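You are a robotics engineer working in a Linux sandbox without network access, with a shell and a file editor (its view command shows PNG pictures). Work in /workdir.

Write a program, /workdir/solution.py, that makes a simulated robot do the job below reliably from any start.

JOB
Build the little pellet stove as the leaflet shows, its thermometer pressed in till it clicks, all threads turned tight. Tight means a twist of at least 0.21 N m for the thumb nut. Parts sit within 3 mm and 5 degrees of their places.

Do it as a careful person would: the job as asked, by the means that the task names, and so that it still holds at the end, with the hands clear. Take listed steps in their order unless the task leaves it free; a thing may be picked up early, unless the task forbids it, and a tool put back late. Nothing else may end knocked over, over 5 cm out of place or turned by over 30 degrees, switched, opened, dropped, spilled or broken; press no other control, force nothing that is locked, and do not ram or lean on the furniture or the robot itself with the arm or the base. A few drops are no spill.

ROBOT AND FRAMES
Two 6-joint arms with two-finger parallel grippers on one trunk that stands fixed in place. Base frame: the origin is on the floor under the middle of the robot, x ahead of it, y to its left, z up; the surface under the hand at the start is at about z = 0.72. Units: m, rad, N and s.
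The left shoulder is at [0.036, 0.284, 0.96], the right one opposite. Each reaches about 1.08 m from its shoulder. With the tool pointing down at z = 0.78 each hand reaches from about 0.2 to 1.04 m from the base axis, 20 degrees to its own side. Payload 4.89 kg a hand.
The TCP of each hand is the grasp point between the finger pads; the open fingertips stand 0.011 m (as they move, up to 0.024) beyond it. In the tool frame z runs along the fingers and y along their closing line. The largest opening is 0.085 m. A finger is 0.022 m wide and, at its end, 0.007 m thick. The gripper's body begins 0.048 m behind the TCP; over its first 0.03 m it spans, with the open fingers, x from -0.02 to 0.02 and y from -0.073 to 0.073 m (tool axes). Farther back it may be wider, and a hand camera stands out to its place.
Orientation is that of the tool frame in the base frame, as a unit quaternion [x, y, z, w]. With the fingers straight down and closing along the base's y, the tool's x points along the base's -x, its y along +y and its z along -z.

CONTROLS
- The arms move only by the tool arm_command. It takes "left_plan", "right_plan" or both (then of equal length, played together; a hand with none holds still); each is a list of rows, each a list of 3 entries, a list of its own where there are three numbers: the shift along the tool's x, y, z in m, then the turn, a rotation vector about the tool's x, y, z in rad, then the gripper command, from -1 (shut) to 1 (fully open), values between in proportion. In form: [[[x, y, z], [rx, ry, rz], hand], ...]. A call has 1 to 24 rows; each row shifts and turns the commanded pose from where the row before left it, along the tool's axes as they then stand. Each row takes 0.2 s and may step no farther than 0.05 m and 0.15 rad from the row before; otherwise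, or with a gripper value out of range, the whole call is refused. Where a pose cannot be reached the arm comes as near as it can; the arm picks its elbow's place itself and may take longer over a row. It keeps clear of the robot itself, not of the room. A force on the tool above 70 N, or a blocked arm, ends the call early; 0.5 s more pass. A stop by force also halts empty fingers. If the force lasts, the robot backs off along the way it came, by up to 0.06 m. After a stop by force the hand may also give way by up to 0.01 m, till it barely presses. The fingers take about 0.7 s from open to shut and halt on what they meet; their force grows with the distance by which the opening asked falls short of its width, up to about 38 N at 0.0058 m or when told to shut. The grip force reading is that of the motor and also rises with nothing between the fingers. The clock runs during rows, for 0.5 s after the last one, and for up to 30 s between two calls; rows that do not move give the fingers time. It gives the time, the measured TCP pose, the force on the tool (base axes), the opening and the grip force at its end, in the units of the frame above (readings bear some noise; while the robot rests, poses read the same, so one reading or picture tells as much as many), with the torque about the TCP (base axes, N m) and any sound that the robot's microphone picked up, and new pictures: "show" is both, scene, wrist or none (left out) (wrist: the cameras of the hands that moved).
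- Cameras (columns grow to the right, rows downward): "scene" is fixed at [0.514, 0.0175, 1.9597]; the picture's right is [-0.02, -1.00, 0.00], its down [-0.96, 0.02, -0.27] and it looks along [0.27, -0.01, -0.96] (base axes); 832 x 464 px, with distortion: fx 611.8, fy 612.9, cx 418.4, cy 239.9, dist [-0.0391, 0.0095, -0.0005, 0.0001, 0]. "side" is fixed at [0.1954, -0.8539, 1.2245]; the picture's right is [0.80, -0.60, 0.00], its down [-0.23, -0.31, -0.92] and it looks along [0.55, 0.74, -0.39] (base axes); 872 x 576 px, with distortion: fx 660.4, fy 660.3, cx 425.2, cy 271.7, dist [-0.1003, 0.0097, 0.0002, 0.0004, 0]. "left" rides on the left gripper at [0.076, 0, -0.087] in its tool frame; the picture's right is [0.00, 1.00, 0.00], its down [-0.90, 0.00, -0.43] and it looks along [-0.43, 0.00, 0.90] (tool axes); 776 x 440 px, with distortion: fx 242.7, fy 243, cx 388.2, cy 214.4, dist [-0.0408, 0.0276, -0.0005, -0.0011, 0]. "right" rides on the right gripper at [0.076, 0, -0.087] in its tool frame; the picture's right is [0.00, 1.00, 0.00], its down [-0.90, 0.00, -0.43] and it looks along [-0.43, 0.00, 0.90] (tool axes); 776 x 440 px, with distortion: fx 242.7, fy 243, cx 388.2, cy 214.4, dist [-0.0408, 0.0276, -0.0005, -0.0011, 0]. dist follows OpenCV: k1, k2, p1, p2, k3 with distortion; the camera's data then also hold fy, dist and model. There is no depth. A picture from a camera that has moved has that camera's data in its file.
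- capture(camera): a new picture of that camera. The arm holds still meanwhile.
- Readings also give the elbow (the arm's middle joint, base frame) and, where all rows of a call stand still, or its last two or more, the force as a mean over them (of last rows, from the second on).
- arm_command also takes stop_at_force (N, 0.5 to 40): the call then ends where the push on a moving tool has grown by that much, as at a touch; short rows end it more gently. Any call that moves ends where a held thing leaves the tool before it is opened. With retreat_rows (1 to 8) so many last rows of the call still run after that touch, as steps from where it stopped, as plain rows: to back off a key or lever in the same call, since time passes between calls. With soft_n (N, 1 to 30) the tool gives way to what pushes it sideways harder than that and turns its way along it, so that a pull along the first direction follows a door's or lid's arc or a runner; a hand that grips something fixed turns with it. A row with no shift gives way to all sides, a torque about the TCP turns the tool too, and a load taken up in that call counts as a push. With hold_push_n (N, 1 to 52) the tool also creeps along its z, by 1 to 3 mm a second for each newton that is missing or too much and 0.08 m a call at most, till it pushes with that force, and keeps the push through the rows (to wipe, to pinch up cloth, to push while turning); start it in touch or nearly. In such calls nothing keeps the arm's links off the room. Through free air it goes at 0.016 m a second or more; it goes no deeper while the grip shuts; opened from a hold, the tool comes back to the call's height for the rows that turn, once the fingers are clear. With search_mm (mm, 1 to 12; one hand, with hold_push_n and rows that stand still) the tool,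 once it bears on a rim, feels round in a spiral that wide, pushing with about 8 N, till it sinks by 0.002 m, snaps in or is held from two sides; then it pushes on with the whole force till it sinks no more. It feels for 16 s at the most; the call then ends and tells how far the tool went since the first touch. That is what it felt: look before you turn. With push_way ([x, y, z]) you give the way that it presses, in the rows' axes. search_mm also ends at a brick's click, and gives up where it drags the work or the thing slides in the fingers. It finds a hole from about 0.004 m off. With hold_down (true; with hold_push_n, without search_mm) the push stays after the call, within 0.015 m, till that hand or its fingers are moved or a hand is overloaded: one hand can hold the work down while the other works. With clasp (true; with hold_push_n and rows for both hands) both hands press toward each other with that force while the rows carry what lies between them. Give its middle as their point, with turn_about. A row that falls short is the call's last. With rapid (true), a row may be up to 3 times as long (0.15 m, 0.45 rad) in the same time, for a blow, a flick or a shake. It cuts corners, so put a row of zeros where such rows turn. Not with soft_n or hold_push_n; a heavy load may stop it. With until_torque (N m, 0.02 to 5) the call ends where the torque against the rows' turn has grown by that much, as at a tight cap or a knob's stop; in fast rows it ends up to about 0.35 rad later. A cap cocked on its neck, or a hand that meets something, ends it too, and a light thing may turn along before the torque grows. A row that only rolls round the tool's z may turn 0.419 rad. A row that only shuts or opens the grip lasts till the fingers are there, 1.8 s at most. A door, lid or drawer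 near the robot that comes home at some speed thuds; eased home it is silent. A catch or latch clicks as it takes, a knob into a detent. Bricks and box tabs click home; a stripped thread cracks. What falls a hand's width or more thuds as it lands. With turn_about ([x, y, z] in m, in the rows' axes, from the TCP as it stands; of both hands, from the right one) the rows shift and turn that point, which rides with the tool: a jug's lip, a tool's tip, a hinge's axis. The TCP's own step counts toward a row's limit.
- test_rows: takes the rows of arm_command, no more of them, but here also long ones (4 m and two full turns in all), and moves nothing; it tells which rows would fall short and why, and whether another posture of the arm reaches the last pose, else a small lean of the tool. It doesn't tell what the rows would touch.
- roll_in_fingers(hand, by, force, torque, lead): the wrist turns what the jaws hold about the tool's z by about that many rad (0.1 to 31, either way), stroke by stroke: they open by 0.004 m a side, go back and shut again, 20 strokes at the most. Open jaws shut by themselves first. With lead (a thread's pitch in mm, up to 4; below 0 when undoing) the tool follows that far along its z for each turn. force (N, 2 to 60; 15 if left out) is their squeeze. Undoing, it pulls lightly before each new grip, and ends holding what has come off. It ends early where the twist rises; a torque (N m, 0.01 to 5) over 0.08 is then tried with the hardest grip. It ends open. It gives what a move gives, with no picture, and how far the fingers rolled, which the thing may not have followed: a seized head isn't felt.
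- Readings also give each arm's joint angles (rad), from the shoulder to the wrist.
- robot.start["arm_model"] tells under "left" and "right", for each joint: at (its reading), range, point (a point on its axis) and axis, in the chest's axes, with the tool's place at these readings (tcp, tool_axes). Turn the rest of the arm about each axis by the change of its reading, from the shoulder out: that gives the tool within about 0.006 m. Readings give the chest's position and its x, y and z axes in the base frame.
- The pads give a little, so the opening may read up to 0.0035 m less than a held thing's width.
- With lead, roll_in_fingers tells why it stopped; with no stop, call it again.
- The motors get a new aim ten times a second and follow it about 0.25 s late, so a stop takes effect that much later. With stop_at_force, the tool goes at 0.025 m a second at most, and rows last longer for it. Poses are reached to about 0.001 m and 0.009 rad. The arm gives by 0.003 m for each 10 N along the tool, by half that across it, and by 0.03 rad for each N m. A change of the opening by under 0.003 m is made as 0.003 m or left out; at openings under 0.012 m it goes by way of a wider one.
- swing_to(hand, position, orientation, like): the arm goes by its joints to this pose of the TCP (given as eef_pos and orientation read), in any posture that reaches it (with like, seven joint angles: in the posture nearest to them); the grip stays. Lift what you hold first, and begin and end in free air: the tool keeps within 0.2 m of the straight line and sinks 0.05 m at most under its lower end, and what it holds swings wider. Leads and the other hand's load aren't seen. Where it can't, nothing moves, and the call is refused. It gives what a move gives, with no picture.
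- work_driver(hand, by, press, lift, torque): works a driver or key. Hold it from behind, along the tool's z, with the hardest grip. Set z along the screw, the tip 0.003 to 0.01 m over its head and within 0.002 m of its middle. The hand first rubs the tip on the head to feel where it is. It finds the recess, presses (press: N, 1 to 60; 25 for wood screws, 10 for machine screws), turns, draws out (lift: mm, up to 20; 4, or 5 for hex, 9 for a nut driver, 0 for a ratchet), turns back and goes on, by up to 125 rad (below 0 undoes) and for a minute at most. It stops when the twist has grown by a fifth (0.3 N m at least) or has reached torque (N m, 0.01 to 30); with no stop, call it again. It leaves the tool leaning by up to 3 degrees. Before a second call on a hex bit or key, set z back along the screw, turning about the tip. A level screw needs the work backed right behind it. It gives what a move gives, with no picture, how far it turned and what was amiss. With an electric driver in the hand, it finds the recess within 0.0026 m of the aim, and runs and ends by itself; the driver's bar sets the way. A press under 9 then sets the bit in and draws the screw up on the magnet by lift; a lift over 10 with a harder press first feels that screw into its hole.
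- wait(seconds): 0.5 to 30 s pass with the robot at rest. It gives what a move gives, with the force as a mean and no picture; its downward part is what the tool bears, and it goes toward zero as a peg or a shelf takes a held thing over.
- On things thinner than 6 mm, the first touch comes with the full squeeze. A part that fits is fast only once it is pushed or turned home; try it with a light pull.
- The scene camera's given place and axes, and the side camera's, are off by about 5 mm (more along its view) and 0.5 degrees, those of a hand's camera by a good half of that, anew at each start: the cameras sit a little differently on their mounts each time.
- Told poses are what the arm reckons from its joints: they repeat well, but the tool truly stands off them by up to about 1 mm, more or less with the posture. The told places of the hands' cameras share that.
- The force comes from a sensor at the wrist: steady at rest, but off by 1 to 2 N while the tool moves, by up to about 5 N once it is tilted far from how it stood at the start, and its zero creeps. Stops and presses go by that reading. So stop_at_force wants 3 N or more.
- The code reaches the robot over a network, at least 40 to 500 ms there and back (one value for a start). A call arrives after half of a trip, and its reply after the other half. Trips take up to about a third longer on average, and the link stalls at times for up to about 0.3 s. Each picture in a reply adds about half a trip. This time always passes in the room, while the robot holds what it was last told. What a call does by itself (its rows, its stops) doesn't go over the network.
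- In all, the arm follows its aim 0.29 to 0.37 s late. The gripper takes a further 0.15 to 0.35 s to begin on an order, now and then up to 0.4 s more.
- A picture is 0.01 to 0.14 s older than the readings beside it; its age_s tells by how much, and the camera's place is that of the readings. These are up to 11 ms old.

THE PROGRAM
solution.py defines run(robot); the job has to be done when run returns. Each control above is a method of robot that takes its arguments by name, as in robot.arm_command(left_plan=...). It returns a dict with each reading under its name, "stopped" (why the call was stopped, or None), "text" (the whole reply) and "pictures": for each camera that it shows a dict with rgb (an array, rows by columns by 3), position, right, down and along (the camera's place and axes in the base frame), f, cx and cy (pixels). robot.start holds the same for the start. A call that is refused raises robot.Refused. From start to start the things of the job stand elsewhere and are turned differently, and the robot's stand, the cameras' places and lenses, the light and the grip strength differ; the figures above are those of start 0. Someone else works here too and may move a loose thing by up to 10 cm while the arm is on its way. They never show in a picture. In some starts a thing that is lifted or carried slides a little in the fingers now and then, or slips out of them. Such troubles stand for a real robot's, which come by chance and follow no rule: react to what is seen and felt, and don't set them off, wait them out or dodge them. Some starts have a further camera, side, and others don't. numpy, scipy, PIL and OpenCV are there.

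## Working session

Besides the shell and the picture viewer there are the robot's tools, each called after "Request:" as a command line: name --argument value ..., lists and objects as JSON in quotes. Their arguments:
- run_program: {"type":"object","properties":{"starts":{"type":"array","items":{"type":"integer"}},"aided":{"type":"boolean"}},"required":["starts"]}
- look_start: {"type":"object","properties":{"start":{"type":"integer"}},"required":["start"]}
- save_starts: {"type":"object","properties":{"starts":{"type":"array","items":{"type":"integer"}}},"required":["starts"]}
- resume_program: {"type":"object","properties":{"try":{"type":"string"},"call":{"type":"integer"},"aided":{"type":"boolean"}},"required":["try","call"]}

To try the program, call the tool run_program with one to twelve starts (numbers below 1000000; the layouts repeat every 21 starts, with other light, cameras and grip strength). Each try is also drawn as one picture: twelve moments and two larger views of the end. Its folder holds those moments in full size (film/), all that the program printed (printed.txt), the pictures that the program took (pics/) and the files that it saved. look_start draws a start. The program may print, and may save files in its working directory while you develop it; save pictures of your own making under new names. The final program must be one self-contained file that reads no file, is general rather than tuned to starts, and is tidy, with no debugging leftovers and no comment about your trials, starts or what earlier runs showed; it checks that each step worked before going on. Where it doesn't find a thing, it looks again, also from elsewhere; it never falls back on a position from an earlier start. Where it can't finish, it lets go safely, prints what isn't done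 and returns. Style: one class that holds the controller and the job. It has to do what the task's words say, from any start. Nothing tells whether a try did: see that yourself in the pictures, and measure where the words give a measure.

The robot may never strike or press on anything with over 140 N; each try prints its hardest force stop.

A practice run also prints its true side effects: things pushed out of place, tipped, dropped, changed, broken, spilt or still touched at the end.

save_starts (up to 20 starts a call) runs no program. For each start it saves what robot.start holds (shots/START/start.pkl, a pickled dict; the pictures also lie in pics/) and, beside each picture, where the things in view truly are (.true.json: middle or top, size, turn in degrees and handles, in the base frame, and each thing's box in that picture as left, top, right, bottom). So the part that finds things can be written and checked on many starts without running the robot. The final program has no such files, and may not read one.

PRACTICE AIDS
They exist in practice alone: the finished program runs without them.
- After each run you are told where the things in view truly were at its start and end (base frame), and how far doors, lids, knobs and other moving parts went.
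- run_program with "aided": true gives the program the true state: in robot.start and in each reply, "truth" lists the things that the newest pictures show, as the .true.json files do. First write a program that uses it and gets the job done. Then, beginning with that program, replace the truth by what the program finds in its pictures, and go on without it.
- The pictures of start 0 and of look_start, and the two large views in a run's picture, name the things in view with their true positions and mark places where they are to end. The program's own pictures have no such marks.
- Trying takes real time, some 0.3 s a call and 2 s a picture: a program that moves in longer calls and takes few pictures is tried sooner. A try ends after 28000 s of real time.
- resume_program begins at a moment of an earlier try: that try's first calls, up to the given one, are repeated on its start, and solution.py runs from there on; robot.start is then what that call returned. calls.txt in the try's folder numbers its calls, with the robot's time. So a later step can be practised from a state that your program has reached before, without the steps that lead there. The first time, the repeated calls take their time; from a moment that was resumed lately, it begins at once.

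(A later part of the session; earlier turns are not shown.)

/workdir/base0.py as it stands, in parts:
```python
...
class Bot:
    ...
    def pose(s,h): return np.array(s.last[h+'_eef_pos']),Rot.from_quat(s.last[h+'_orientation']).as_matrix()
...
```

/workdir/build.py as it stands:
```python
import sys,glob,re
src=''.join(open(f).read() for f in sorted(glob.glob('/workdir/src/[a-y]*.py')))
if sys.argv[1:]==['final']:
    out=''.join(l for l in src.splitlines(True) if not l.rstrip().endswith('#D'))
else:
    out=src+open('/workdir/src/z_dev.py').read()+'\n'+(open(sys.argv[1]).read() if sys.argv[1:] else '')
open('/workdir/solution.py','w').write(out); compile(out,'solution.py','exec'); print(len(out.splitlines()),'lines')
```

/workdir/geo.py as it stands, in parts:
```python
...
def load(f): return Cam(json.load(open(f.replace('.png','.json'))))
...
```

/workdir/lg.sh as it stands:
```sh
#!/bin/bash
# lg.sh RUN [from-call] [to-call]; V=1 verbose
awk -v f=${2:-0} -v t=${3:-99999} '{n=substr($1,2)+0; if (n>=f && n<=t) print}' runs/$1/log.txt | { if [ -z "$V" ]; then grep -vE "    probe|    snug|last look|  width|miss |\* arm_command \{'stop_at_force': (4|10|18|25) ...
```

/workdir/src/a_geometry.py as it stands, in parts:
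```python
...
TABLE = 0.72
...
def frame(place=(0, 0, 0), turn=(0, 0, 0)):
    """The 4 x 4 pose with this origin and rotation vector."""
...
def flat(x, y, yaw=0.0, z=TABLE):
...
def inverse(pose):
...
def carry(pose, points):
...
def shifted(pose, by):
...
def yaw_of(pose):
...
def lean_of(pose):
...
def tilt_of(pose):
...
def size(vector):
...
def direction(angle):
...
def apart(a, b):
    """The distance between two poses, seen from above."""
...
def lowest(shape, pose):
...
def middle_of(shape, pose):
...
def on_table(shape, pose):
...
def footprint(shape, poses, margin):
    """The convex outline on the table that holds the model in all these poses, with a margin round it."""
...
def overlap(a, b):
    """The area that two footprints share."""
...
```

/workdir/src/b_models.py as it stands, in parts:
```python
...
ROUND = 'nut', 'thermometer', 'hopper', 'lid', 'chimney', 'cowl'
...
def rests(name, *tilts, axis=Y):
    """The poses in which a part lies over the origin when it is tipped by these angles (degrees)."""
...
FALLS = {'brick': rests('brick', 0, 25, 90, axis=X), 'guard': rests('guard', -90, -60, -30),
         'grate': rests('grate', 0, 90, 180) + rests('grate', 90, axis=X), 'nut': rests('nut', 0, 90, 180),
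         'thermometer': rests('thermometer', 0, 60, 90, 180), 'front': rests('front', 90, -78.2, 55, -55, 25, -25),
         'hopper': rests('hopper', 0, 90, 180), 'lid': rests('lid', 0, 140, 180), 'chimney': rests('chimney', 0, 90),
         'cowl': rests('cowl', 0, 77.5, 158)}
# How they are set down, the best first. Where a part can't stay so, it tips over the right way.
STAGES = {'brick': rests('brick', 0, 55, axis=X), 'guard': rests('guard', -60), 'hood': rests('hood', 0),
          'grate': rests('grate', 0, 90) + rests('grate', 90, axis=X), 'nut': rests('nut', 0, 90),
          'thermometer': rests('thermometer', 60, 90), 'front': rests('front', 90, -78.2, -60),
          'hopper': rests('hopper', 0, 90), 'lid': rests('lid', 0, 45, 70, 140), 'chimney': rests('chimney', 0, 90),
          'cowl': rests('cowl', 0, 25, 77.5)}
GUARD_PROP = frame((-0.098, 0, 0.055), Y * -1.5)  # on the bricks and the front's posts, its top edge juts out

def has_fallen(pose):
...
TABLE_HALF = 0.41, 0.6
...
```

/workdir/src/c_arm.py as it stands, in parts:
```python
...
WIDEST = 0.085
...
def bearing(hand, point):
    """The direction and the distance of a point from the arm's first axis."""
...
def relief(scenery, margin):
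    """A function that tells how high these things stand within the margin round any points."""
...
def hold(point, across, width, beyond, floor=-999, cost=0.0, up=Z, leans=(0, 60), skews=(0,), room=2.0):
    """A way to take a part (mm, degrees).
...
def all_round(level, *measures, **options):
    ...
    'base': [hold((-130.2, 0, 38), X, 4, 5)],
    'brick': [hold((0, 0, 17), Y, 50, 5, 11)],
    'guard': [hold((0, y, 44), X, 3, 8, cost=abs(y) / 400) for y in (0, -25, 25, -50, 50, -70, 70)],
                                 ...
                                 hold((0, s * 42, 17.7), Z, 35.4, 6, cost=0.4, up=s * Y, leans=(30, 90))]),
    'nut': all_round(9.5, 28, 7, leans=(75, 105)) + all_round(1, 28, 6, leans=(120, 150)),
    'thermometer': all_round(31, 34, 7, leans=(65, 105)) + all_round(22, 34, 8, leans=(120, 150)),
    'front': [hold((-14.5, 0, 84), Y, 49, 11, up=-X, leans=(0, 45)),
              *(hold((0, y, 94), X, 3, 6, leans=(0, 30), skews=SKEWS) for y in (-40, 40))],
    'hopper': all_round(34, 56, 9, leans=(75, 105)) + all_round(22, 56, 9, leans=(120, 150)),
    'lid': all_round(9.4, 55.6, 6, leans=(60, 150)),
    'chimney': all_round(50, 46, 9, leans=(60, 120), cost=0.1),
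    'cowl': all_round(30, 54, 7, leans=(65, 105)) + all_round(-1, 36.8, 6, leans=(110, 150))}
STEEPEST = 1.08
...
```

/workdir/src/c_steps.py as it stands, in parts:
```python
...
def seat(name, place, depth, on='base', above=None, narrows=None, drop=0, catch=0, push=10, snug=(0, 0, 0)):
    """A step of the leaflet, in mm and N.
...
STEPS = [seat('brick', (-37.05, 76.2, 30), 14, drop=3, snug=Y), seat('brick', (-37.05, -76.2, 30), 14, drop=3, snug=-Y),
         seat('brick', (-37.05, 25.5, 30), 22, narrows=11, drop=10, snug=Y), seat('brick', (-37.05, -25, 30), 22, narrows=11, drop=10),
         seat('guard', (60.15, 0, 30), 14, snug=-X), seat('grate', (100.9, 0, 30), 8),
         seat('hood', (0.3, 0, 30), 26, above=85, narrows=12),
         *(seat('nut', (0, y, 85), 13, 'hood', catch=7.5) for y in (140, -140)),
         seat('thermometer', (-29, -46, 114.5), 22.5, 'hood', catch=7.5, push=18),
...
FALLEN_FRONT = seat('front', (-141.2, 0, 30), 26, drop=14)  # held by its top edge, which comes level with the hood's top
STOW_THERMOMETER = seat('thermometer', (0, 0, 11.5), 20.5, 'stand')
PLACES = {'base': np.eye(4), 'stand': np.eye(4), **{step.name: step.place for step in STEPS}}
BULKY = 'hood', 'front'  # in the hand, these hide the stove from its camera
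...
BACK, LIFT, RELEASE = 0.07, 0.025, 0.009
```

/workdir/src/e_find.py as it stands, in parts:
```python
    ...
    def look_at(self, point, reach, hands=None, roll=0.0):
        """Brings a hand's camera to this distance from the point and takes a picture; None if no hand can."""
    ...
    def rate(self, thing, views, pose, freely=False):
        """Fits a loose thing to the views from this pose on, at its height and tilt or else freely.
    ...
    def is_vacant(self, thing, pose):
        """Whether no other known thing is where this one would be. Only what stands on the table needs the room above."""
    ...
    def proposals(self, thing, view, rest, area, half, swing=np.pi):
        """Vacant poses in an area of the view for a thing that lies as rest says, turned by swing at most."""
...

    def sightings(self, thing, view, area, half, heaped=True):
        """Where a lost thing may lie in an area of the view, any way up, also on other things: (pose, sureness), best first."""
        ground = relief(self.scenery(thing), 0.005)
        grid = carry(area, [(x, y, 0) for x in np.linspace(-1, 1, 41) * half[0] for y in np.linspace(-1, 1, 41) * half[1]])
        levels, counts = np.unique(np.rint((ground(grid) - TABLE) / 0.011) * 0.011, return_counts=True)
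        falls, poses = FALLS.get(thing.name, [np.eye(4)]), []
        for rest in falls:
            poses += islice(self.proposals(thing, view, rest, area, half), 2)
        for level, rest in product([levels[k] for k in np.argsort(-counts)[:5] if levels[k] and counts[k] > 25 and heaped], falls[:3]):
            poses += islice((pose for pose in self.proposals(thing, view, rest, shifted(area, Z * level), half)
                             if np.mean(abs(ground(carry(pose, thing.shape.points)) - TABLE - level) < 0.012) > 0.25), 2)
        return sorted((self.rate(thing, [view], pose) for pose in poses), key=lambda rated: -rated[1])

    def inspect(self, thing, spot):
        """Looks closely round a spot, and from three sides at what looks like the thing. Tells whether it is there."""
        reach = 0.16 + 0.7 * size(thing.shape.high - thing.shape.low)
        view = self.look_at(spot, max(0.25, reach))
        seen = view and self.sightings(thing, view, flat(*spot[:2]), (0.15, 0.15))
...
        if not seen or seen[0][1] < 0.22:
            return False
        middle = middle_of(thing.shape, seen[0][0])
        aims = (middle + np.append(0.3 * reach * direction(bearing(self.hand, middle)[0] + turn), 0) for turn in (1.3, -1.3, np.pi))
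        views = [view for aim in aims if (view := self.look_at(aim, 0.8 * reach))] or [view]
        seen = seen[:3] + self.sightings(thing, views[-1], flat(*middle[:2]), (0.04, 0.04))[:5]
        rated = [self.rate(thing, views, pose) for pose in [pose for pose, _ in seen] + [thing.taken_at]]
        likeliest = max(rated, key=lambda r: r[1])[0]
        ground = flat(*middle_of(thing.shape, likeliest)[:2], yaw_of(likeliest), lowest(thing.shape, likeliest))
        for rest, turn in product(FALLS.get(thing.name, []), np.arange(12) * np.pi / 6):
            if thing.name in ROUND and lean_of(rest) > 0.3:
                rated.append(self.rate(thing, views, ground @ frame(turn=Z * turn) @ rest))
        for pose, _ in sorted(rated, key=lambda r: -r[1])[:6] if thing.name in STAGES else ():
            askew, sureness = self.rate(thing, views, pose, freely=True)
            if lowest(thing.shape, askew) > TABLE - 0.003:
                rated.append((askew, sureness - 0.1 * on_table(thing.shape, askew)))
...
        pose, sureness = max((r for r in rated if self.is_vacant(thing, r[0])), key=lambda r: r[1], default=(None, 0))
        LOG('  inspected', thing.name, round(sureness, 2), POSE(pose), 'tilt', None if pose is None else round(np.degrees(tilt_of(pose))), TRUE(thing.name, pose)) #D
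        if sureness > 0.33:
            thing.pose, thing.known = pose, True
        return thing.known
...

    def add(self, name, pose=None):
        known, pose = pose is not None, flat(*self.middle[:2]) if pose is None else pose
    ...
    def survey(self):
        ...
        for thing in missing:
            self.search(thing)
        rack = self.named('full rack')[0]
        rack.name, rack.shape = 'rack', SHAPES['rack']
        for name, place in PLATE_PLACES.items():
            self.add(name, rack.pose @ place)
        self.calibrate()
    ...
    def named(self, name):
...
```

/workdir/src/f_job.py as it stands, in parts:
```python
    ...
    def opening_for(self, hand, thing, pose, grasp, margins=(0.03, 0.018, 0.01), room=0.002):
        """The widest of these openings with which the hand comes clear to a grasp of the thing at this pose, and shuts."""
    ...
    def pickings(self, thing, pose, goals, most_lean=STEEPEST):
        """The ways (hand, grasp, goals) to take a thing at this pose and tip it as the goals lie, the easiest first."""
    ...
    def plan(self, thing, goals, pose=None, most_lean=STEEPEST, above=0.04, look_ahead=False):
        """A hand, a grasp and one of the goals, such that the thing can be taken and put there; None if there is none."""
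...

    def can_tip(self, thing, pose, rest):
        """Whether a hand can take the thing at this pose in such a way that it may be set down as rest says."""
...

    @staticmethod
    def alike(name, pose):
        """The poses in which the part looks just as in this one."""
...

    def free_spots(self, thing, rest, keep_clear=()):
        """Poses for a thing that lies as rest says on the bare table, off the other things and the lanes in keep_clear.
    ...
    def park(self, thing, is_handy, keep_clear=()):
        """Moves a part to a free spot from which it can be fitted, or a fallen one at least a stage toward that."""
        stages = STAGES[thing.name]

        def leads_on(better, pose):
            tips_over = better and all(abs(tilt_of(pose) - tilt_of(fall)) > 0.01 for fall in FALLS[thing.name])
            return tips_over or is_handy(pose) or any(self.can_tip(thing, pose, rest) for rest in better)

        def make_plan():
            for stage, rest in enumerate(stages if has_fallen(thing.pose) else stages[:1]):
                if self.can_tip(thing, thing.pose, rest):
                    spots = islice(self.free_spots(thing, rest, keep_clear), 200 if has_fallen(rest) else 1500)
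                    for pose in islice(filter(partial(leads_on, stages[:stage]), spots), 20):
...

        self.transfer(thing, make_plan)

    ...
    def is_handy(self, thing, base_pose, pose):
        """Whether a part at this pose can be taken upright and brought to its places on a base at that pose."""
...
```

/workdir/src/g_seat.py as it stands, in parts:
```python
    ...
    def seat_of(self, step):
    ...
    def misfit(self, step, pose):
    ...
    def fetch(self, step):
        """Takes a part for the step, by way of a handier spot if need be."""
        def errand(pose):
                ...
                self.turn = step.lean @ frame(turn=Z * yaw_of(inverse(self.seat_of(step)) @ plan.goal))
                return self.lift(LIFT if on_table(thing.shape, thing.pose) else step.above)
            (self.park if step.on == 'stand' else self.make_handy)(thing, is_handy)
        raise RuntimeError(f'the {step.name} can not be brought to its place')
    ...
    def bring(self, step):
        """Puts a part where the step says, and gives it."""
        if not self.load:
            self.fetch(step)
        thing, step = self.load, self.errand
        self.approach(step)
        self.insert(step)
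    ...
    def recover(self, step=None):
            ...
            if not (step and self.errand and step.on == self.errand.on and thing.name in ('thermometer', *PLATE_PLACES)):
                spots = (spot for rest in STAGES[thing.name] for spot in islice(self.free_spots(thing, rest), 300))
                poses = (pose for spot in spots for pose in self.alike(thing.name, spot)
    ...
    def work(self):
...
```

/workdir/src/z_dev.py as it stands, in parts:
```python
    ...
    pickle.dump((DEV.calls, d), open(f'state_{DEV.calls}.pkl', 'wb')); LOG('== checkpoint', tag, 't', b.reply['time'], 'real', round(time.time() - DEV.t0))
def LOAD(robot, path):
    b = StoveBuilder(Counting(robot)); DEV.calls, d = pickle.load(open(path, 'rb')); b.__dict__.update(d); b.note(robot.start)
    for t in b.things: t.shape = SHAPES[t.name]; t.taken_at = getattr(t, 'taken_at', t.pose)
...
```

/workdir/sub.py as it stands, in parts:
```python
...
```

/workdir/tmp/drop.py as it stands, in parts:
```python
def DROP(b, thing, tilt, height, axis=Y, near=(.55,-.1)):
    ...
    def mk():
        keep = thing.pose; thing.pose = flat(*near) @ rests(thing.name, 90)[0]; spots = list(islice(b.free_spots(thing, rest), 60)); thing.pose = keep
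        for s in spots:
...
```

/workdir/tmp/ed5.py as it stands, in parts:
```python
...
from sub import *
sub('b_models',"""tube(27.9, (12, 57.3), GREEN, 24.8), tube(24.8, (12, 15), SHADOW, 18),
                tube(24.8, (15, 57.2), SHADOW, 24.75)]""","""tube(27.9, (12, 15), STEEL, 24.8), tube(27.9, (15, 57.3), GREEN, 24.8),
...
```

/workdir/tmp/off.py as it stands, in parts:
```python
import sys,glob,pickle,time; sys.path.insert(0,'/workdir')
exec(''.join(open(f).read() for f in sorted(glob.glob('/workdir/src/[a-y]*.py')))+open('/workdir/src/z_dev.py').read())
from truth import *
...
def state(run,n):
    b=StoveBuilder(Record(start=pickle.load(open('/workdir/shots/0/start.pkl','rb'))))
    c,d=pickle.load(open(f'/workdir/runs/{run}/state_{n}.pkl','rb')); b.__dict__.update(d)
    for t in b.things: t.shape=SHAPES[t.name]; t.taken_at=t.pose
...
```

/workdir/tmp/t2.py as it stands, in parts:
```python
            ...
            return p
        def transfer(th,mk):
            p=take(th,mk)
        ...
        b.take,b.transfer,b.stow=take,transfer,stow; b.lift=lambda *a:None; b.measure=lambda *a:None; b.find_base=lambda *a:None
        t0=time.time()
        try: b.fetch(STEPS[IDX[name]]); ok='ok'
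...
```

```bash
cd /workdir; cat > tmp/t3.py <<'EOF'
exec(open('/workdir/tmp/off.py').read())
b=state('028_start137',196); thing=b.named('hopper')[0]
print(POSE(thing.pose))
for rest in STAGES['hopper']:
    print('can tip',b.can_tip(thing,thing.pose,rest))
    for hand,g,fit_ in islice(b.pickings(thing,thing.pose,b.alike('hopper',rest)),5):
        tool=thing.pose@g.pose
        print(hand,g.width,round(np.degrees(lean_of(tool))),POSE(tool),'open',b.opening_for(hand,thing,thing.pose,g),[round(float(b.clearance(hand,[tool],w,without=[thing]))*1e3,2) for w in (.056,.066,.085)],len(fit_))
    spots=list(islice(b.free_spots(thing,rest),200)); print(len(spots),[POSE(s) for s in spots[:3]], sum(b.can_tip(thing,s,STAGES['hopper'][0]) for s in spots[:24]))
EOF
./py tmp/t3.py
```

```text
(618.4 -403.7 747.9 | 0.52 90.00 -0.52)
can tip True
right 0.056 45 (670.5 -404.3 755.0 | -0.79 -135.00 -0.33) open 0.085 [12.7, 9.71, 9.31] 24
right 0.056 47 (670.5 -402.5 754.7 | -8.09 -133.96 17.32) open 0.085 [2.33, 2.67, 2.45] 24
right 0.056 47 (670.5 -406.1 754.7 | 6.53 -134.14 -17.98) open 0.085 [5.06, 5.4, 7.33] 24
right 0.056 52 (671.4 -404.3 754.0 | -0.74 -127.50 -0.37) open 0.085 [9.97, 7.86, 6.82] 24
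right 0.056 52 (670.5 -400.8 754.0 | -15.32 -131.03 34.82) open None [-7.85, -9.34, -9.91] 24
140 ['(604.2 516.2 720.0 | 0.00 0.00 -0.67)', '(644.2 516.5 720.0 | 0.00 0.00 -0.67)', '(684.2 516.8 720.0 | 0.00 0.00 -0.67)'] 24
can tip True
right 0.056 0 (652.4 -404.1 758.9 | 1.05 180.00 -0.00) open 0.085 [18.9, 21.29, 24.8] 1
right 0.056 8 (653.9 -404.1 758.8 | -1.01 -172.50 -0.07) open 0.085 [17.48, 19.85, 23.3] 1
right 0.056 8 (651.0 -404.1 758.8 | 1.01 172.50 -0.07) open 0.085 [17.48, 19.85, 25.24] 1
right 0.056 15 (652.5 -401.2 758.5 | -1.04 -178.37 23.48) open 0.085 [10.15, 11.17, 14.91] 1
right 0.056 15 (655.3 -404.1 758.5 | -0.96 -165.00 -0.13) open 0.085 [16.23, 18.54, 22.02] 1
200 ['(575.6 516.5 747.9 | 0.52 90.00 -0.52)', '(579.3 502.2 747.9 | -22.99 87.85 22.99)', '(579.6 530.8 747.9 | 24.03 87.65 -24.03)'] 14
```

```bash
cd /workdir; grep -l "left the tool" runs/*/log.txt; grep -h -B4 "left the tool" runs/02[2-5]*/log.txt | grep -E "take|left the tool|park" | cut -c1-150; cat > tmp/t9.py <<'EOF'
exec(open('/workdir/tmp/off.py').read())
import re
for f in sorted(glob.glob('/workdir/runs/02[2-5]*/log.txt')):
    run=f.split('/')[-2]
    for l in open(f):
        if 'SETBACK' in l and 'slipped' in l:
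            n=int(l[1:l.index(']')]); name=l.split()[3]
            try: c,d=pickle.load(open(f'/workdir/runs/{run}/state_{n}.pkl','rb'))
            except Exception as e: print(run,l.strip()); continue
            t=[t for t in d['things'] if not t.known][0]
            sn=sorted(glob.glob(f'/workdir/runs/{run}/snaps/*.pkl')); prev=[pickle.load(open(s,'rb')) for s in sn if int(s[-8:-4])<n][-1]
            p0=min((p for nm,p,k,h in prev['things'] if nm==name),key=lambda p:apart(p,prev['tools'][prev['hand']]))
            print(run,n,name,'from',(p0[:3,3]*1e3).round(),'stopped at',(t.pose[:3,3]*1e3).round(),'base',(d['base'].pose[:2,3]*1e3).round())
EOF
./py tmp/t9.py
```

```text
runs/010_start0/log.txt
runs/011_start0/log.txt
runs/013_start0/log.txt
runs/013_start17/log.txt
runs/015_start17/log.txt
runs/017_start2/log.txt
runs/019_start38/log.txt
runs/021_start38/log.txt
runs/022_start80/log.txt
runs/023_start105/log.txt
runs/023_start107/log.txt
runs/025_start137/log.txt
runs/025_start139/log.txt
[215] take nut left lean 0 open 0.058
[223]    * arm_command {} stopped in row 8 (left hand): the held thing left the tool; the commanded pose is now the measured one ["left joints allow a
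[226] take nut left lean 0 open 0.058
[234]    * arm_command {} stopped in row 6 (left hand): the held thing left the tool; the commanded pose is now the measured one ["left joints allow a
[557] take hood left lean 22 open 0.047
[565]    * arm_command {} stopped in row 6 (left hand): the held thing left the tool; the commanded pose is now the measured one ["left joints allow a
[853] take hopper left lean 0 open 0.085
[862]    * arm_command {} stopped in row 5 (left hand): the held thing left the tool; the commanded pose is now the measured one ["left joints allow a
[436] take brick right lean 0 open 0.08
[444]    * arm_command {} stopped in row 7 (right hand): the held thing left the tool; the commanded pose is now the measured one ["right joints allow
[118] take brick right lean 0 open 0.08
[125]    * arm_command {} stopped in row 7 (right hand): the held thing left the tool; the commanded pose is now the measured one ["right joints allow
[380] take nut left lean 0 open 0.058
[388]    * arm_command {} stopped in row 5 (left hand): the held thing left the tool; the commanded pose is now the measured one ["left joints allow a
[449] take front right lean 15 open 0.079
[457]    * arm_command {} stopped in row 19 (right hand): the held thing left the tool; the commanded pose is now the measured one ["right joints allo
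[386] park nut (963.8 502.4 720.0 | 0.00 0.00 -60.20)
[389]    * arm_command {'show': 'wrist'} stopped in row 2 (left hand): the held thing left the tool; the commanded pose is now the measured one ["leftTraceback (most recent call last):
  File "/workdir/tmp/t9.py", line 11, in <module>
    sn=sorted(glob.glob(f'/workdir/runs/{run}/snaps/*.pkl')); prev=[pickle.load(open(s,'rb')) for s in sn if int(s[-8:-4])<n][-1]
                                                                   ~~~~~~~~~~~~~~~~~~~~~~~~~~~~~~~~~~~~~~~~~~~~~~~~~~~~~~~~~~^^^^
IndexError: list index out of range
```

```bash
cd /workdir; W=190 ./lg.sh 025_start139 378 400; for r in 023_start105:850:866 023_start107:434:450 025_start137:449:458 022_start80:210:236; do IFS=: read a b c <<< "$r"; echo "== $a"; sed -n "$((b+1)),$((c+1))p" runs/$a/calls.txt | cut -c1-110; done 2>&1 | head -90
```

```text
[378]   parent hood 0.69 (-0.1 0.2 0.0 | -0.02)
[378]   seat nut 0.88 0.88 [-0.716 -0.669 -0.186] 0.3 err [-0.  -1.1  0.3] yaw 59.0
[378] == checkpoint step 7 nut t 1049.0 real 965
[378] take nut left lean 30 open 0.058
[382]   find nut 0.73 of [0.73] (974.6 613.6 720.0 | -0.20) err [-0.4 -1.4  0.5] yaw 135.0
[382]   both 0.7 (974.3 613.8 720.0 | -0.20) err [-0.7 -1.2  0.5] yaw 135.0
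[386] park nut (963.8 502.4 720.0 | -60.20)
[389]    * arm_command {'show': 'wrist'} stopped in row 2 (left hand): the held thing left the tool
[389] SETBACK the nut slipped out of the fingers
[389] == checkpoint setback t 1081.9 real 996
[390] search nut
[392]   find nut 0.28 of [0.28] (1215.2 139.0 720.0 | -0.20) err [-1.8  1.  -6.5] tilt 90 yaw 125.0
[394]   find nut 0.00 of [] - 
[396]   find nut 0.00 of [] - 
[398]   find nut 0.39 of [0.39 0.3 ] (1226.4 137.0 720.0 | -0.20) err [ 9.4 -1.  -6.5] tilt 90 yaw 125.0
[400]   find nut 0.00 of [] - 
== 023_start105
851 2111.4 s arm_command
852 2115.0 s arm_command
853 2116.3 s arm_command
854 2120.6 s arm_command
855 2123.9 s arm_command
856 2125.1 s arm_command
857 2127.3 s arm_command
858 2130.1 s arm_command
859 2131.3 s arm_command
860 2133.8 s arm_command
861 2136.1 s arm_command
862 2138.1 s arm_command
863 2139.1 s arm_command
864 2142.4 s arm_command
865 2142.6 s capture
866 2146.8 s arm_command
867 2148.0 s arm_command
== 023_start107
435 976.0 s arm_command
436 977.4 s arm_command
437 982.2 s arm_command
438 983.6 s arm_command
439 986.1 s arm_command
440 989.3 s arm_command
441 990.6 s arm_command
442 993.4 s arm_command
443 995.8 s arm_command
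444 998.1 s arm_command
445 999.7 s arm_command
446 1003.8 s arm_command
447 1004.1 s capture
448 1008.8 s arm_command
449 1010.2 s arm_command
450 1012.5 s arm_command
451 1015.4 s arm_command
== 025_start137
450 1431.7 s arm_command
451 1433.1 s arm_command
452 1435.5 s arm_command
453 1438.8 s arm_command
454 1440.2 s arm_command
455 1442.9 s arm_command
456 1446.1 s arm_command
457 1450.9 s arm_command
458 1452.5 s arm_command
459 1455.7 s arm_command
== 022_start80
211 685.4 s arm_command
212 688.4 s arm_command
213 689.8 s arm_command
214 692.2 s arm_command
215 693.4 s arm_command
216 695.3 s arm_command
217 696.5 s arm_command
218 698.7 s arm_command
219 701.5 s arm_command
220 702.7 s arm_command
221 704.7 s arm_command
222 707.0 s arm_command
223 709.4 s arm_command
224 710.4 s arm_command
225 714.1 s arm_command
226 714.3 s capture
227 718.6 s arm_command
228 720.0 s arm_command
229 722.2 s arm_command
230 725.2 s arm_command
231 726.4 s arm_command
232 728.3 s arm_command
233 730.5 s arm_command
234 732.6 s arm_command
235 733.6 s arm_command
236 736.9 s arm_command
237 737.1 s capture
```

```bash
cd /workdir; cat > tmp/ed6.py <<'EOF'
import sys; sys.path.insert(0,'/workdir')
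from sub import *
sub('c_steps',"seat('thermometer', (0, 0, 11.5), 20.5, 'stand')","seat('thermometer', (0, 0, 8.4), 23.6, 'stand')")
sub('b_models',"rests('cowl', 0, 77.5, 158)","rests('cowl', 0, 77.5, 90, 158)")
sub('c_arm',"'brick': [hold((0, 0, 17), Y, 50, 5, 11)],","'brick': [hold((0, 0, 17), Y, 50, 5, 11), hold((0, 0, 21), Y, 50, 5, 15.5, cost=3, leans=(0, 15), room=1)],")
cut('e_find',"    def sightings(","    def add(",'''    def sightings(self, thing, view, area, half, heaped=True):
        """Where a lost thing may lie in an area of the view, any way up, also on other things: (pose, sureness), best first."""
        ground = relief(self.scenery(thing), 0.005)
        grid = carry(area, [(x, y, 0) for x in np.linspace(-1, 1, 41) * half[0] for y in np.linspace(-1, 1, 41) * half[1]])
        levels, counts = np.unique(np.rint((ground(grid) - TABLE) / 0.011) * 0.011, return_counts=True)
        falls = FALLS.get(thing.name, [np.eye(4)])
        poses = [thing.taken_at] + [self.seat_of(step) for step in STEPS[len(self.done):][:1] if step.name == thing.name]
        for rest in falls:
            poses += islice(self.proposals(thing, view, rest, area, half), 2)
        for level, rest in product([levels[k] for k in np.argsort(-counts)[:5] if levels[k] and counts[k] > 25 and heaped], falls[:3]):
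            poses += islice((pose for pose in self.proposals(thing, view, rest, shifted(area, Z * level), half)
                             if np.mean(abs(ground(carry(pose, thing.shape.points)) - TABLE - level) < 0.012) > 0.25), 2)
        rated = (self.rate(thing, [view], pose) for pose in poses)
        return sorted((r for r in rated if self.is_vacant(thing, r[0])), key=lambda r: -r[1])

    def inspect(self, thing, spot):
        """Looks closely round a spot, and from three sides at what looks like the thing. Gives its pose and the sureness."""
        reach = 0.16 + 0.7 * size(thing.shape.high - thing.shape.low)
        view = self.look_at(spot, max(0.25, reach))
        seen = view and self.sightings(thing, view, flat(*spot[:2]), (0.15, 0.15))
        LOG('  glance', *['%.2f/%d/%s' % (s, np.degrees(tilt_of(p)), (middle_of(thing.shape, p) * 1e3).round()) for p, s in (seen or [])[:4]]) #D
        if not seen or seen[0][1] < 0.22:
            return None, 0.0
        middle = middle_of(thing.shape, seen[0][0])
        aims = (middle + np.append(0.3 * reach * direction(bearing(self.hand, middle)[0] + turn), 0) for turn in (1.3, -1.3, np.pi))
        views = [view for aim in aims if (view := self.look_at(aim, 0.8 * reach))] or [view]
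        seen = seen[:3] + self.sightings(thing, views[-1], flat(*middle[:2]), (0.04, 0.04))[:6]
        rated = [self.rate(thing, views, pose) for pose, _ in seen]
        likeliest = max(rated, key=lambda r: r[1])[0]
        ground = flat(*middle_of(thing.shape, likeliest)[:2], yaw_of(likeliest), lowest(thing.shape, likeliest))
        for rest, turn in product(FALLS.get(thing.name, []), np.arange(12) * np.pi / 6):
            if thing.name in ROUND and lean_of(rest) > 0.3:
                rated.append(self.rate(thing, views, ground @ frame(turn=Z * turn) @ rest))
        best = max(sureness for _, sureness in rated)
        for pose, _ in sorted(rated, key=lambda r: -r[1])[:6] if thing.name in STAGES else ():
            askew, sureness = self.rate(thing, views, pose, freely=True)
            if lowest(thing.shape, askew) > TABLE - 0.003 and sureness > best + 0.09 * on_table(thing.shape, askew):
                rated.append((askew, sureness))
        LOG('  inspect', *['%.2f/%d/%d' % (s, np.degrees(tilt_of(p)), (lowest(thing.shape, p) - TABLE) * 1e3) for p, s in sorted(rated, key=lambda r: -r[1])[:10]]) #D
        pose, sureness = max((r for r in rated if self.is_vacant(thing, r[0])), key=lambda r: r[1], default=(None, 0.0))
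        LOG('  inspected', thing.name, round(sureness, 2), POSE(pose), 'tilt', None if pose is None else round(np.degrees(tilt_of(pose))), TRUE(thing.name, pose)) #D
        return pose, sureness

    def search(self, thing):
        """Looks for a thing where it last was, then all over the table from above, then with the hands' cameras."""
        LOG('search', thing.name) #D
        area, half = (flat(*self.middle[:2]), (0.6, 0.6)) if self.table is None else (self.table, TABLE_HALF)
        thing.known, last = False, np.append(middle_of(thing.shape, thing.pose)[:2], TABLE + 0.02)

        def spots():
            yield last
            view = self.overview()
            seen = self.sightings(thing, view, area, half, heaped=False)
            LOG('  overview', *['%.2f/%d/%s' % (s, np.degrees(tilt_of(p)), (middle_of(thing.shape, p) * 1e3).round()) for p, s in seen[:6]]) #D
            yield from (middle_of(thing.shape, pose) for pose, sureness in seen if sureness > 0.2)
            grid = carry(area, [(x, y, 0.02) for x in (-0.28, -0.03, 0.22) for y in np.linspace(-0.48, 0.48, 5)])
            yield from sorted(grid, key=lambda spot: size(spot - last))

        visited, pose, sureness = [], None, 0.0
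        for spot in spots():
            if all(size(spot - other) > 0.06 for other in visited):
                visited.append(spot)
                pose, sureness = max((pose, sureness), self.inspect(thing, spot), key=lambda r: r[1])
                if sureness > 0.38:
                    break
        if sureness < 0.28:
            raise RuntimeError(f'the {thing.name} is nowhere to be seen')
        thing.pose, thing.known = pose, True

''')
cut('f_job',"    def can_tip(","    @staticmethod",'''    def takers(self, thing, pose, rest):
        """The hands that can take the thing at this pose in such a way that it may be set down as rest says."""
        hands = set()
        for hand, grasp, _ in islice(self.pickings(thing, pose, self.alike(thing.name, rest)), 150):
            if hand not in hands and self.opening_for(hand, thing, pose, grasp):
                hands.add(hand)
                yield hand

''')
cut('f_job',"    def free_spots(","    def transfer(",'''    def free_spots(self, thing, rest, hands, keep_clear=()):
        """Poses for a thing that lies as rest says on the bare table, off the other things and the lanes in keep_clear.

        Near and roomy ones come first. A part that has fallen is also brought well within reach of these hands.
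        """
        def radius(spot):
            return min(bearing(hand, spot)[1] for hand in hands)

        def remoteness(option):
            spot, margin = option
            return size(spot - thing.pose[:3, 3]) + 3 * fallen * max(0, radius(spot) - 0.62) + 0.015 / margin

        fallen = has_fallen(thing.pose)
        pitch, border, margins = (0.04, 0.07, (0.06, 0.035, 0.018)) if fallen else (0.02, 0.04, (0.035, 0.018))
        spots = carry(self.table, [(x, y, 0) for x in np.arange(-0.36, 0.2, pitch) for y in np.arange(-0.56, 0.57, pitch)])
        turns = np.radians([0, 30, -30, 60, -60, 90, -90, 120, -120, 150, -150, 180]) + yaw_of(thing.pose)
        outlines = [(turn, footprint(thing.shape, [flat(0, 0, turn) @ rest], 0))
                    for turn in turns[:1 if thing.name in ROUND and not has_fallen(rest) else None]]
        taken = {margin: [footprint(shape, [pose], margin) for shape, pose in self.scenery(thing)]
                 + [footprint(shape, poses, margin + 0.01) for shape, poses in keep_clear] for margin in margins}
        options = product([spot for spot in spots if radius(spot) < 1.0], margins)
        for (spot, margin), (turn, outline) in product(sorted(options, key=remoteness), outlines):
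            own = outline + spot[:2].astype(np.float32)
            corners = carry(inverse(self.table), np.insert(own[:, 0], 2, TABLE, 1))[:, :2]
            if np.all(abs(corners) < np.subtract(TABLE_HALF, border)) and not any(overlap(own, other) for other in taken[margin]):
                yield flat(*spot[:2], turn) @ rest

''')
sub('f_job',"any(self.can_tip(thing, pose, rest) for rest in better)","any(any(self.takers(thing, pose, rest)) for rest in better)")
sub('f_job',"""                if self.can_tip(thing, thing.pose, rest):
                    spots = islice(self.free_spots(thing, rest, keep_clear),""","""                if hands := list(self.takers(thing, thing.pose, rest)):
                    spots = islice(self.free_spots(thing, rest, hands, keep_clear),""")
sub('g_seat',"self.free_spots(thing, rest), 300","self.free_spots(thing, rest, [self.hand]), 300")
sub('g_seat','''        """Takes a part for the step, by way of a handier spot if need be."""''','''        """Takes a part for the step, by way of a handier spot if need be. One that has dropped into its seat is left there."""''')
sub('g_seat',"""                self.search(thing)
            if step.name in BULKY""","""                self.search(thing)
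                shift, angle = self.misfit(step, thing.pose)
                if step.name != 'nut' and size(shift[:2]) < 0.003 and shift[2] < step.short - step.drop + 0.003 and angle < 0.07:
                    return thing
            if step.name in BULKY""")
sub('g_seat',"""                return self.lift(LIFT if on_table(thing.shape, thing.pose) else step.above)
""","""                self.lift(LIFT if on_table(thing.shape, thing.pose) or has_fallen(thing.pose) else step.above)
                return thing
""")
sub('g_seat',"""        if not self.load:
            self.fetch(step)
        thing, step = self.load, self.errand
""","""        thing = self.load or self.fetch(step)
        if not self.load:
            return thing
        step = self.errand
""")
EOF
python3 tmp/ed6.py; sed -i 's/b.free_spots(thing, rest)/b.free_spots(thing, rest, SIDES)/' tmp/drop.py
cat > tmp/stress.py <<'EOF'
class Clumsy(StoveBuilder):
    fuse = None; chance = .5; only = None
    def lift(self, *a):
        key = (len(self.done), self.load.name); self.dropped = getattr(self, 'dropped', set()); self.rng = getattr(self, 'rng', None) or np.random.default_rng(int(abs(self.middle[1]) * 1e6) + int(self.base.pose[0, 3] * 1e6))
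        self.fuse = None
        if key not in self.dropped and (self.only is None or self.load.name in self.only):
            self.dropped.add(key)
            if self.rng.random() < (self.chance * .5 if self.load.name == 'brick' else self.chance): self.fuse = int(self.rng.integers(12, 36))
        return StoveBuilder.lift(self, *a)
    def play(self, rows, **options):
        if self.load and self.fuse is not None and not options.get('hold_push_n'):
            if self.fuse < len(rows):
                k, self.fuse = self.fuse, None; wide = min(1, 2 * (self.held_width + .014) / WIDEST - 1); lost, self.load = self.load, None
                rows = rows[:k] + [[r[0], r[1], wide] for r in (rows[k:k + 3] + [[STILL, STILL, 0]] * 3)[:4]]
                StoveBuilder.play(self, rows); lost.pose = self.tool @ self.in_hand; lost.known = False
                LOG('INJECTED', lost.name, POSE(lost.pose), 'height', round((lowest(lost.shape, lost.pose) - TABLE) * 1e3))
                self.opening[self.hand] = self.width
                raise RuntimeError(f'the {lost.name} slipped out of the fingers')
            self.fuse -= len(rows)
        return StoveBuilder.play(self, rows, **options)
EOF
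cat tmp/stress.py > tmp/z2.py; cat >> tmp/z2.py <<'EOF'
def run(robot):
    Clumsy(Counting(robot)).work()
EOF
python3 - <<'EOF'
import re
s=open('/workdir/src/z_dev.py').read()
s=s.replace("def LOAD(robot, path):\n    b = StoveBuilder(Counting(robot))","def LOAD(robot, path, cls=None):\n    b = (cls or StoveBuilder)(Counting(robot))")
open('/workdir/src/z_dev.py','w').write(s)
EOF
(timeout 550 ./py tmp/t2.py 2 2 guard brick hopper nut > tmp/o1.txt 2>&1 &) ; timeout 550 ./py tmp/t2.py 2 2 cowl chimney thermometer grate; cat tmp/o1.txt
```

```text
cowl 78 r 0.48 top 113 ok l36/52 >0 l0/0 1s
cowl 78 r 0.59 top -125 ok l40/37 >0 l0/0 1s
cowl 90 r 0.51 top -27 ok l45/45 >0 l0/0 0s
cowl 90 r 0.58 top 65 ok l33/27 >77 l29/57 >25 l9/14 14s
cowl 158 r 0.51 top -55 ok l45/35 >77 l39/37 >0 l0/0 2s
cowl 158 r 0.56 top 99 ok l54/57 >77 l31/27 >77 l35/35 >77 l32/59 >0 l0/0 114s
chimney 90 r 0.64 top -10 FAIL reach  2s
chimney 90 r 0.62 top 64 ok l26/22 >90 l45/45 >0 l0/0 7s
thermometer 60 r 0.64 top 130 ok l31/29 stow l0/0 0s
thermometer 60 r 0.60 top 40 ok l25/37 stow l0/0 0s
thermometer 90 r 0.59 top -102 ok l15/29 >59 l29/30 stow l0/0 3s
thermometer 90 r 0.56 top 72 ok l14/15 >59 l29/30 stow l0/0 1s
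thermometer 180 r 0.61 top 120 ok l45/45 >90 l45/45 stow l0/0 11s
thermometer 180 r 0.70 top -109 ok l52/37 >90 l45/45 stow l0/0 2s
grate 90 r 0.73 top -98 ok r45/45 >0 r0/0 0s
grate 90 r 0.68 top 102 ok r45/45 >0 r0/0 0s
grate 180 r 0.74 top -156 ok r45/44 >90 r45/45 >0 r0/0 0s
grate 180 r 0.82 top 105 ok r37/52 >90 r45/45 >0 r0/0 0s
grate 90 r 0.60 top -48 ok r45/45 >0 r0/0 0s
grate 90 r 0.69 top -52 ok r45/45 >0 r0/0 0s
guard 90 r 0.83 top -97 ok r0/4 >85 l66/7s 0s
guard 90 r 0.91 top 169 ok r0/4 >85 l66/7s 1s
guard 60 r 0.85 top -142 ok r42/14s 1s
guard 60 r 0.84 top 175 ok r47/0s 0s
guard 30 r 0.89 top -77 ok r30/0 0s
guard 30 r 0.81 top 131 ok r29/0 0s
brick 90 r 0.61 top 113 ok r0/35 >0 r0/0 0s
brick 90 r 0.63 top 15 ok r0/35 >0 r0/0 0s
hopper 90 r 0.48 top 37 ok l46/45 >0 l0/0 1s
hopper 90 r 0.55 top -110 ok l45/45 >0 l0/0 0s
hopper 180 r 0.57 top -142 ok l45/44 >90 l45/45 >0 l0/0 1s
hopper 180 r 0.49 top -148 ok l45/45 >90 l45/45 >0 l0/0 0s
nut 90 r 0.86 top 85 ok l30/60 >0 l0/0 1s
nut 90 r 0.88 top -86 ok l14/14 >90 l37/52 >0 l0/0 3s
nut 180 r 0.89 top 6 FAIL reach  2s
nut 180 r 0.80 top 148 ok l45/45 >90 l45/45 >0 l0/0 1s
```

```bash
cd /workdir; cat > tmp/ed7.py <<'EOF'
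import sys; sys.path.insert(0,'/workdir')
from sub import *
cut('f_job',"        stages = STAGES[thing.name]","        self.transfer(thing, make_plan)",'''        def can_reach_stage(pose, rest):
            spots = [flat(*middle_of(thing.shape, pose)[:2], turn) @ rest for turn in np.arange(8) * np.pi / 4]
            goals = [goal for spot in spots[:8 if has_fallen(rest) else 1] for goal in self.alike(thing.name, spot)]
            return any(self.takers(thing, pose, rest)) and self.plan(thing, goals, pose)

        def leads_on(better, pose):
            tips_over = better and all(abs(tilt_of(pose) - tilt_of(fall)) > 0.01 for fall in FALLS[thing.name])
            return tips_over or is_handy(pose) or any(can_reach_stage(pose, rest) for rest in better)

        def make_plan():
            stages = STAGES[thing.name] if has_fallen(thing.pose) else STAGES[thing.name][:1]
            for stage, rest in enumerate(stages):
                if hands := list(self.takers(thing, thing.pose, rest)):
                    spots = islice(self.free_spots(thing, rest, hands, keep_clear), 200 if has_fallen(rest) else 1500)
                    for pose in islice(filter(partial(leads_on, stages[:stage]), spots), 20):
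                        if plan := self.plan(thing, self.alike(thing.name, pose)):
                            return plan
            return None

''')
cut('b_models',"STAGES = {","GUARD_PROP","""STAGES = {'brick': rests('brick', 0, 55, 90, axis=X), 'guard': rests('guard', -60), 'hood': rests('hood', 0),
          'grate': rests('grate', 0, 90) + rests('grate', 90, 180, axis=X), 'nut': rests('nut', 0, 90, 180),
          'thermometer': rests('thermometer', 60, 90, 180), 'front': rests('front', 90, -78.2, -60),
          'hopper': rests('hopper', 0, 90, 180), 'lid': rests('lid', 0, 45, 70, 140), 'chimney': rests('chimney', 0, 90),
          'cowl': rests('cowl', 0, 25, 77.5, 158)}
""")
sub('c_arm',"all_round(1, 28, 6, leans=(120, 150))","all_round(1, 28, 6, leans=(120, 150)) + all_round(5, 28, 6, leans=(165, 180))")
sub('c_arm',"all_round(22, 34, 8, leans=(120, 150))","all_round(22, 34, 8, leans=(120, 180))")
sub('c_arm',"all_round(22, 56, 9, leans=(120, 150))","all_round(22, 56, 9, leans=(120, 180))")
sub('c_arm',"leans=(60, 150)),","leans=(60, 180)),")
sub('c_arm',"36.8, 6, leans=(110, 150))","36.8, 6, leans=(110, 180))")
EOF
python3 tmp/ed7.py; sed -i 's/        t0=time.time()$/        t0=time.time(); near=min((round(1e3*float(distance(s,carry(inverse(p),carry(P,thing.shape.points))).min())),t.name) for t in b.things if t is not thing for s,p in [(t.shape,t.pose)]); chain.append(str(near))/' tmp/t2.py
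(timeout 550 ./py tmp/t2.py 3 5 hopper nut > tmp/o1.txt 2>&1 &) ; timeout 550 ./py tmp/t2.py 2 2 cowl chimney;  timeout 300 ./py tmp/t2.py 4 8 chimney; cat tmp/o1.txt
```

```text
cowl 78 r 0.48 top 113 ok (87, 'hopper') l36/52 >0 l0/0 1s
cowl 78 r 0.59 top -125 ok (85, 'thermometer') l40/37 >0 l0/0 1s
cowl 90 r 0.51 top -27 ok (148, 'thermometer') l45/45 >0 l0/0 0s
cowl 90 r 0.58 top 65 ok (115, 'chimney') l26/35 >77 l32/59 >0 l0/0 23s
cowl 158 r 0.51 top -55 ok (38, 'hopper') l45/35 >77 l39/37 >0 l0/0 2s
cowl 158 r 0.56 top 99 ok (143, 'chimney') l60/50 >77 l36/52 >0 l0/0 39s
chimney 90 r 0.64 top -10 FAIL reach (72, 'nut') 2s
chimney 90 r 0.62 top 64 ok (55, 'cowl') l26/22 >90 l45/45 >0 l0/0 7s
chimney 90 r 0.87 top 171 ok (80, 'nut') l33/59 >0 l0/0 2s
chimney 90 r 0.58 top -44 ok (31, 'cowl') l59/30 >0 l0/0 2s
chimney 90 r 0.81 top 133 ok (22, 'lid') l0/0 >90 l33/59 >0 l0/0 4s
chimney 90 r 0.69 top -8 FAIL reach (17, 'nut') 2s
chimney 90 r 0.75 top 174 FAIL reach (53, 'nut') 2s
chimney 90 r 0.74 top 154 FAIL reach (58, 'nut') 2s
chimney 90 r 0.86 top -131 ok (29, 'nut') l45/44 >0 l0/0 1s
chimney 90 r 0.66 top 0 ok (65, 'cowl') l33/59 >0 l0/0 1s
hopper 90 r 0.52 top 85 ok (80, 'base') l33/59 >0 l0/0 2s
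hopper 90 r 0.60 top -10 ok (30, 'stand') l39/52 >0 l0/0 0s
hopper 90 r 0.54 top -25 ok (29, 'thermometer') l46/45 >0 l0/0 0s
hopper 90 r 0.61 top -143 ok (12, 'thermometer') l45/44 >0 l0/0 0s
hopper 90 r 0.51 top -109 ok (80, 'base') l45/45 >0 l0/0 0s
hopper 180 r 0.54 top -105 ok (61, 'cowl') l45/45 >90 l45/45 >0 l0/0 0s
hopper 180 r 0.56 top 169 ok (77, 'thermometer') l45/45 >90 l45/45 >0 l0/0 0s
hopper 180 r 0.60 top -160 ok (18, 'thermometer') l45/45 >90 l45/45 >0 l0/0 1s
hopper 180 r 0.55 top -110 ok (13, 'base') l45/44 >90 l45/45 >0 l0/0 0s
hopper 180 r 0.49 top 125 ok (59, 'base') l45/45 >90 l45/45 >0 l0/0 0s
nut 90 r 0.86 top -103 ok (70, 'lid') l37/52 >0 l0/0 1s
nut 90 r 0.76 top -161 ok (8, 'lid') l30/59 >0 l0/0 2s
nut 90 r 0.80 top 32 FAIL reach (24, 'base') 4s
nut 90 r 0.78 top 8 ok (22, 'lid') l0/0 >90 l45/45 >0 l0/0 1s
nut 90 r 0.66 top 13 FAIL reach (16, 'base') 4s
nut 180 r 0.83 top -172 ok (30, 'base') l45/45 >90 l45/45 >0 l0/0 1s
nut 180 r 0.85 top 87 ok (73, 'base') l44/45 >90 l45/45 >0 l0/0 1s
nut 180 r 0.85 top 87 ok (55, 'lid') l45/45 >90 l45/45 >0 l0/0 0s
nut 180 r 0.82 top -88 ok (24, 'lid') l45/45 >90 l45/45 >0 l0/0 0s
nut 180 r 0.72 top -148 ok (18, 'stand') l45/45 >90 l45/45 >0 l0/0 1s
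```

```bash
cd /workdir; sed 's/^        except RuntimeError as e: ok=.*/        except RuntimeError as e:\n            ok="FAIL"; print(POSE(P), POSE(inverse(b.table)@P))\n            for rest in STAGES[name]:\n                hs=list(b.takers(thing,thing.pose,rest)); print("  takers",hs, hs and len(list(islice(b.free_spots(thing,rest,hs),200))))\n                for hand,g,f in islice(b.pickings(thing,thing.pose,b.alike(name,rest)),4): print("    ",hand,round(np.degrees(lean_of(P@g.pose))),[round(float(b.clearance(hand,[P@g.pose],w,without=[thing]))*1e3,2) for w in (g.width,g.width+.005,g.width+.01,g.width+.03)])/' tmp/t2.py > tmp/t2b.py; ./py tmp/t2b.py 4 5 chimney | tail -24;  ./py tmp/t2b.py 3 5 hopper nut | grep -A40 "^(" | head -40
```

```text
(724.6 610.5 743.0 | 6.46 89.83 -6.46) (-159.0 533.4 23.0 | 6.77 89.81 -6.77)
  takers [] []
     left 47 [-4.56, -5.22, -5.8, -7.07]
     left 56 [-8.82, -10.11, -11.32, -15.35]
     left 40 [-25.83, -25.83, -25.83, -25.83]
     left 41 [-4.32, -4.93, -5.44, -6.37]
  takers [] []
     left 0 [-77.4, -77.4, -77.4, -77.4]
     left 0 [-77.4, -77.4, -77.4, -77.4]
     left 8 [-76.28, -76.28, -76.28, -76.28]
     left 8 [-78.66, -78.66, -78.66, -78.66]
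chimney 90 r 0.69 top -8 FAIL (17, 'nut') 3s
(795.5 570.0 743.0 | -124.35 6.20 124.35) (-88.4 492.5 23.0 | -124.14 6.62 124.14)
  takers [] []
     left 45 [-83.18, -83.18, -83.18, -83.18]
     left 47 [-113.7, -113.7, -113.7, -113.7]
     left 45 [-83.18, -83.18, -83.18, -83.18]
     left 47 [-52.87, -52.87, -52.87, -52.87]
  takers [] []
     left 0 [-52.29, -52.29, -52.29, -52.29]
     left 0 [-52.29, -52.29, -52.29, -52.29]
     left 8 [-52.37, -52.37, -52.37, -52.37]
     left 8 [-52.36, -52.36, -52.36, -52.36]
chimney 90 r 0.75 top 174 FAIL (53, 'nut') 5s
(833.3 212.8 734.0 | -25.30 87.39 25.30) (-53.1 135.0 14.0 | -24.99 87.46 24.99)
  takers [] []
     left 47 [-4.94, -5.9, -6.78, -9.46]
     left 56 [-8.09, -9.62, -11.08, -16.26]
     left 40 [-1.89, -2.21, -2.45, -2.45]
     left 52 [-5.7, -6.69, -7.61, -10.55]
  takers [] []
     left 0 [-14.6, -15.6, -16.96, -17.46]
     left 0 [-14.6, -15.6, -16.96, -17.46]
     left 8 [-9.95, -11.29, -12.6, -14.11]
     left 8 [-20.18, -20.84, -21.46, -22.95]
  takers [] []
     left 45 [-49.89, -49.89, -49.89, -49.89]
     right 45 [-62.86, -62.86, -62.86, -62.86]
     left 47 [-61.16, -61.16, -61.16, -61.16]
     left 45 [-48.26, -48.26, -48.26, -48.26]
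nut 180 r 0.80 top 32 FAIL (24, 'base') 9s
nut 180 r 0.79 top 8 ok (23, 'lid') l45/45 >90 l45/45 >0 l0/0 1s
nut 180 r 0.66 top 13 ok (15, 'base') l45/45 >90 l45/45 >0 l0/0 1s
nut 180 r 0.83 top -172 ok (30, 'base') l45/45 >90 l45/45 >0 l0/0 1s
nut 180 r 0.85 top 87 ok (73, 'base') l44/45 >90 l45/45 >0 l0/0 1s
nut 180 r 0.85 top 87 ok (55, 'lid') l45/45 >90 l45/45 >0 l0/0 0s
nut 180 r 0.82 top -88 ok (24, 'lid') l45/45 >90 l45/45 >0 l0/0 0s
nut 180 r 0.72 top -148 ok (18, 'stand') l45/45 >90 l45/45 >0 l0/0 1s
```

```bash
cd /workdir; sed -i 's/self.alike(thing.name, rest)), 150)/self.alike(thing.name, rest)), 400)/' src/f_job.py; python3 build.py tmp/z2.py
```

```text
2030 lines
```

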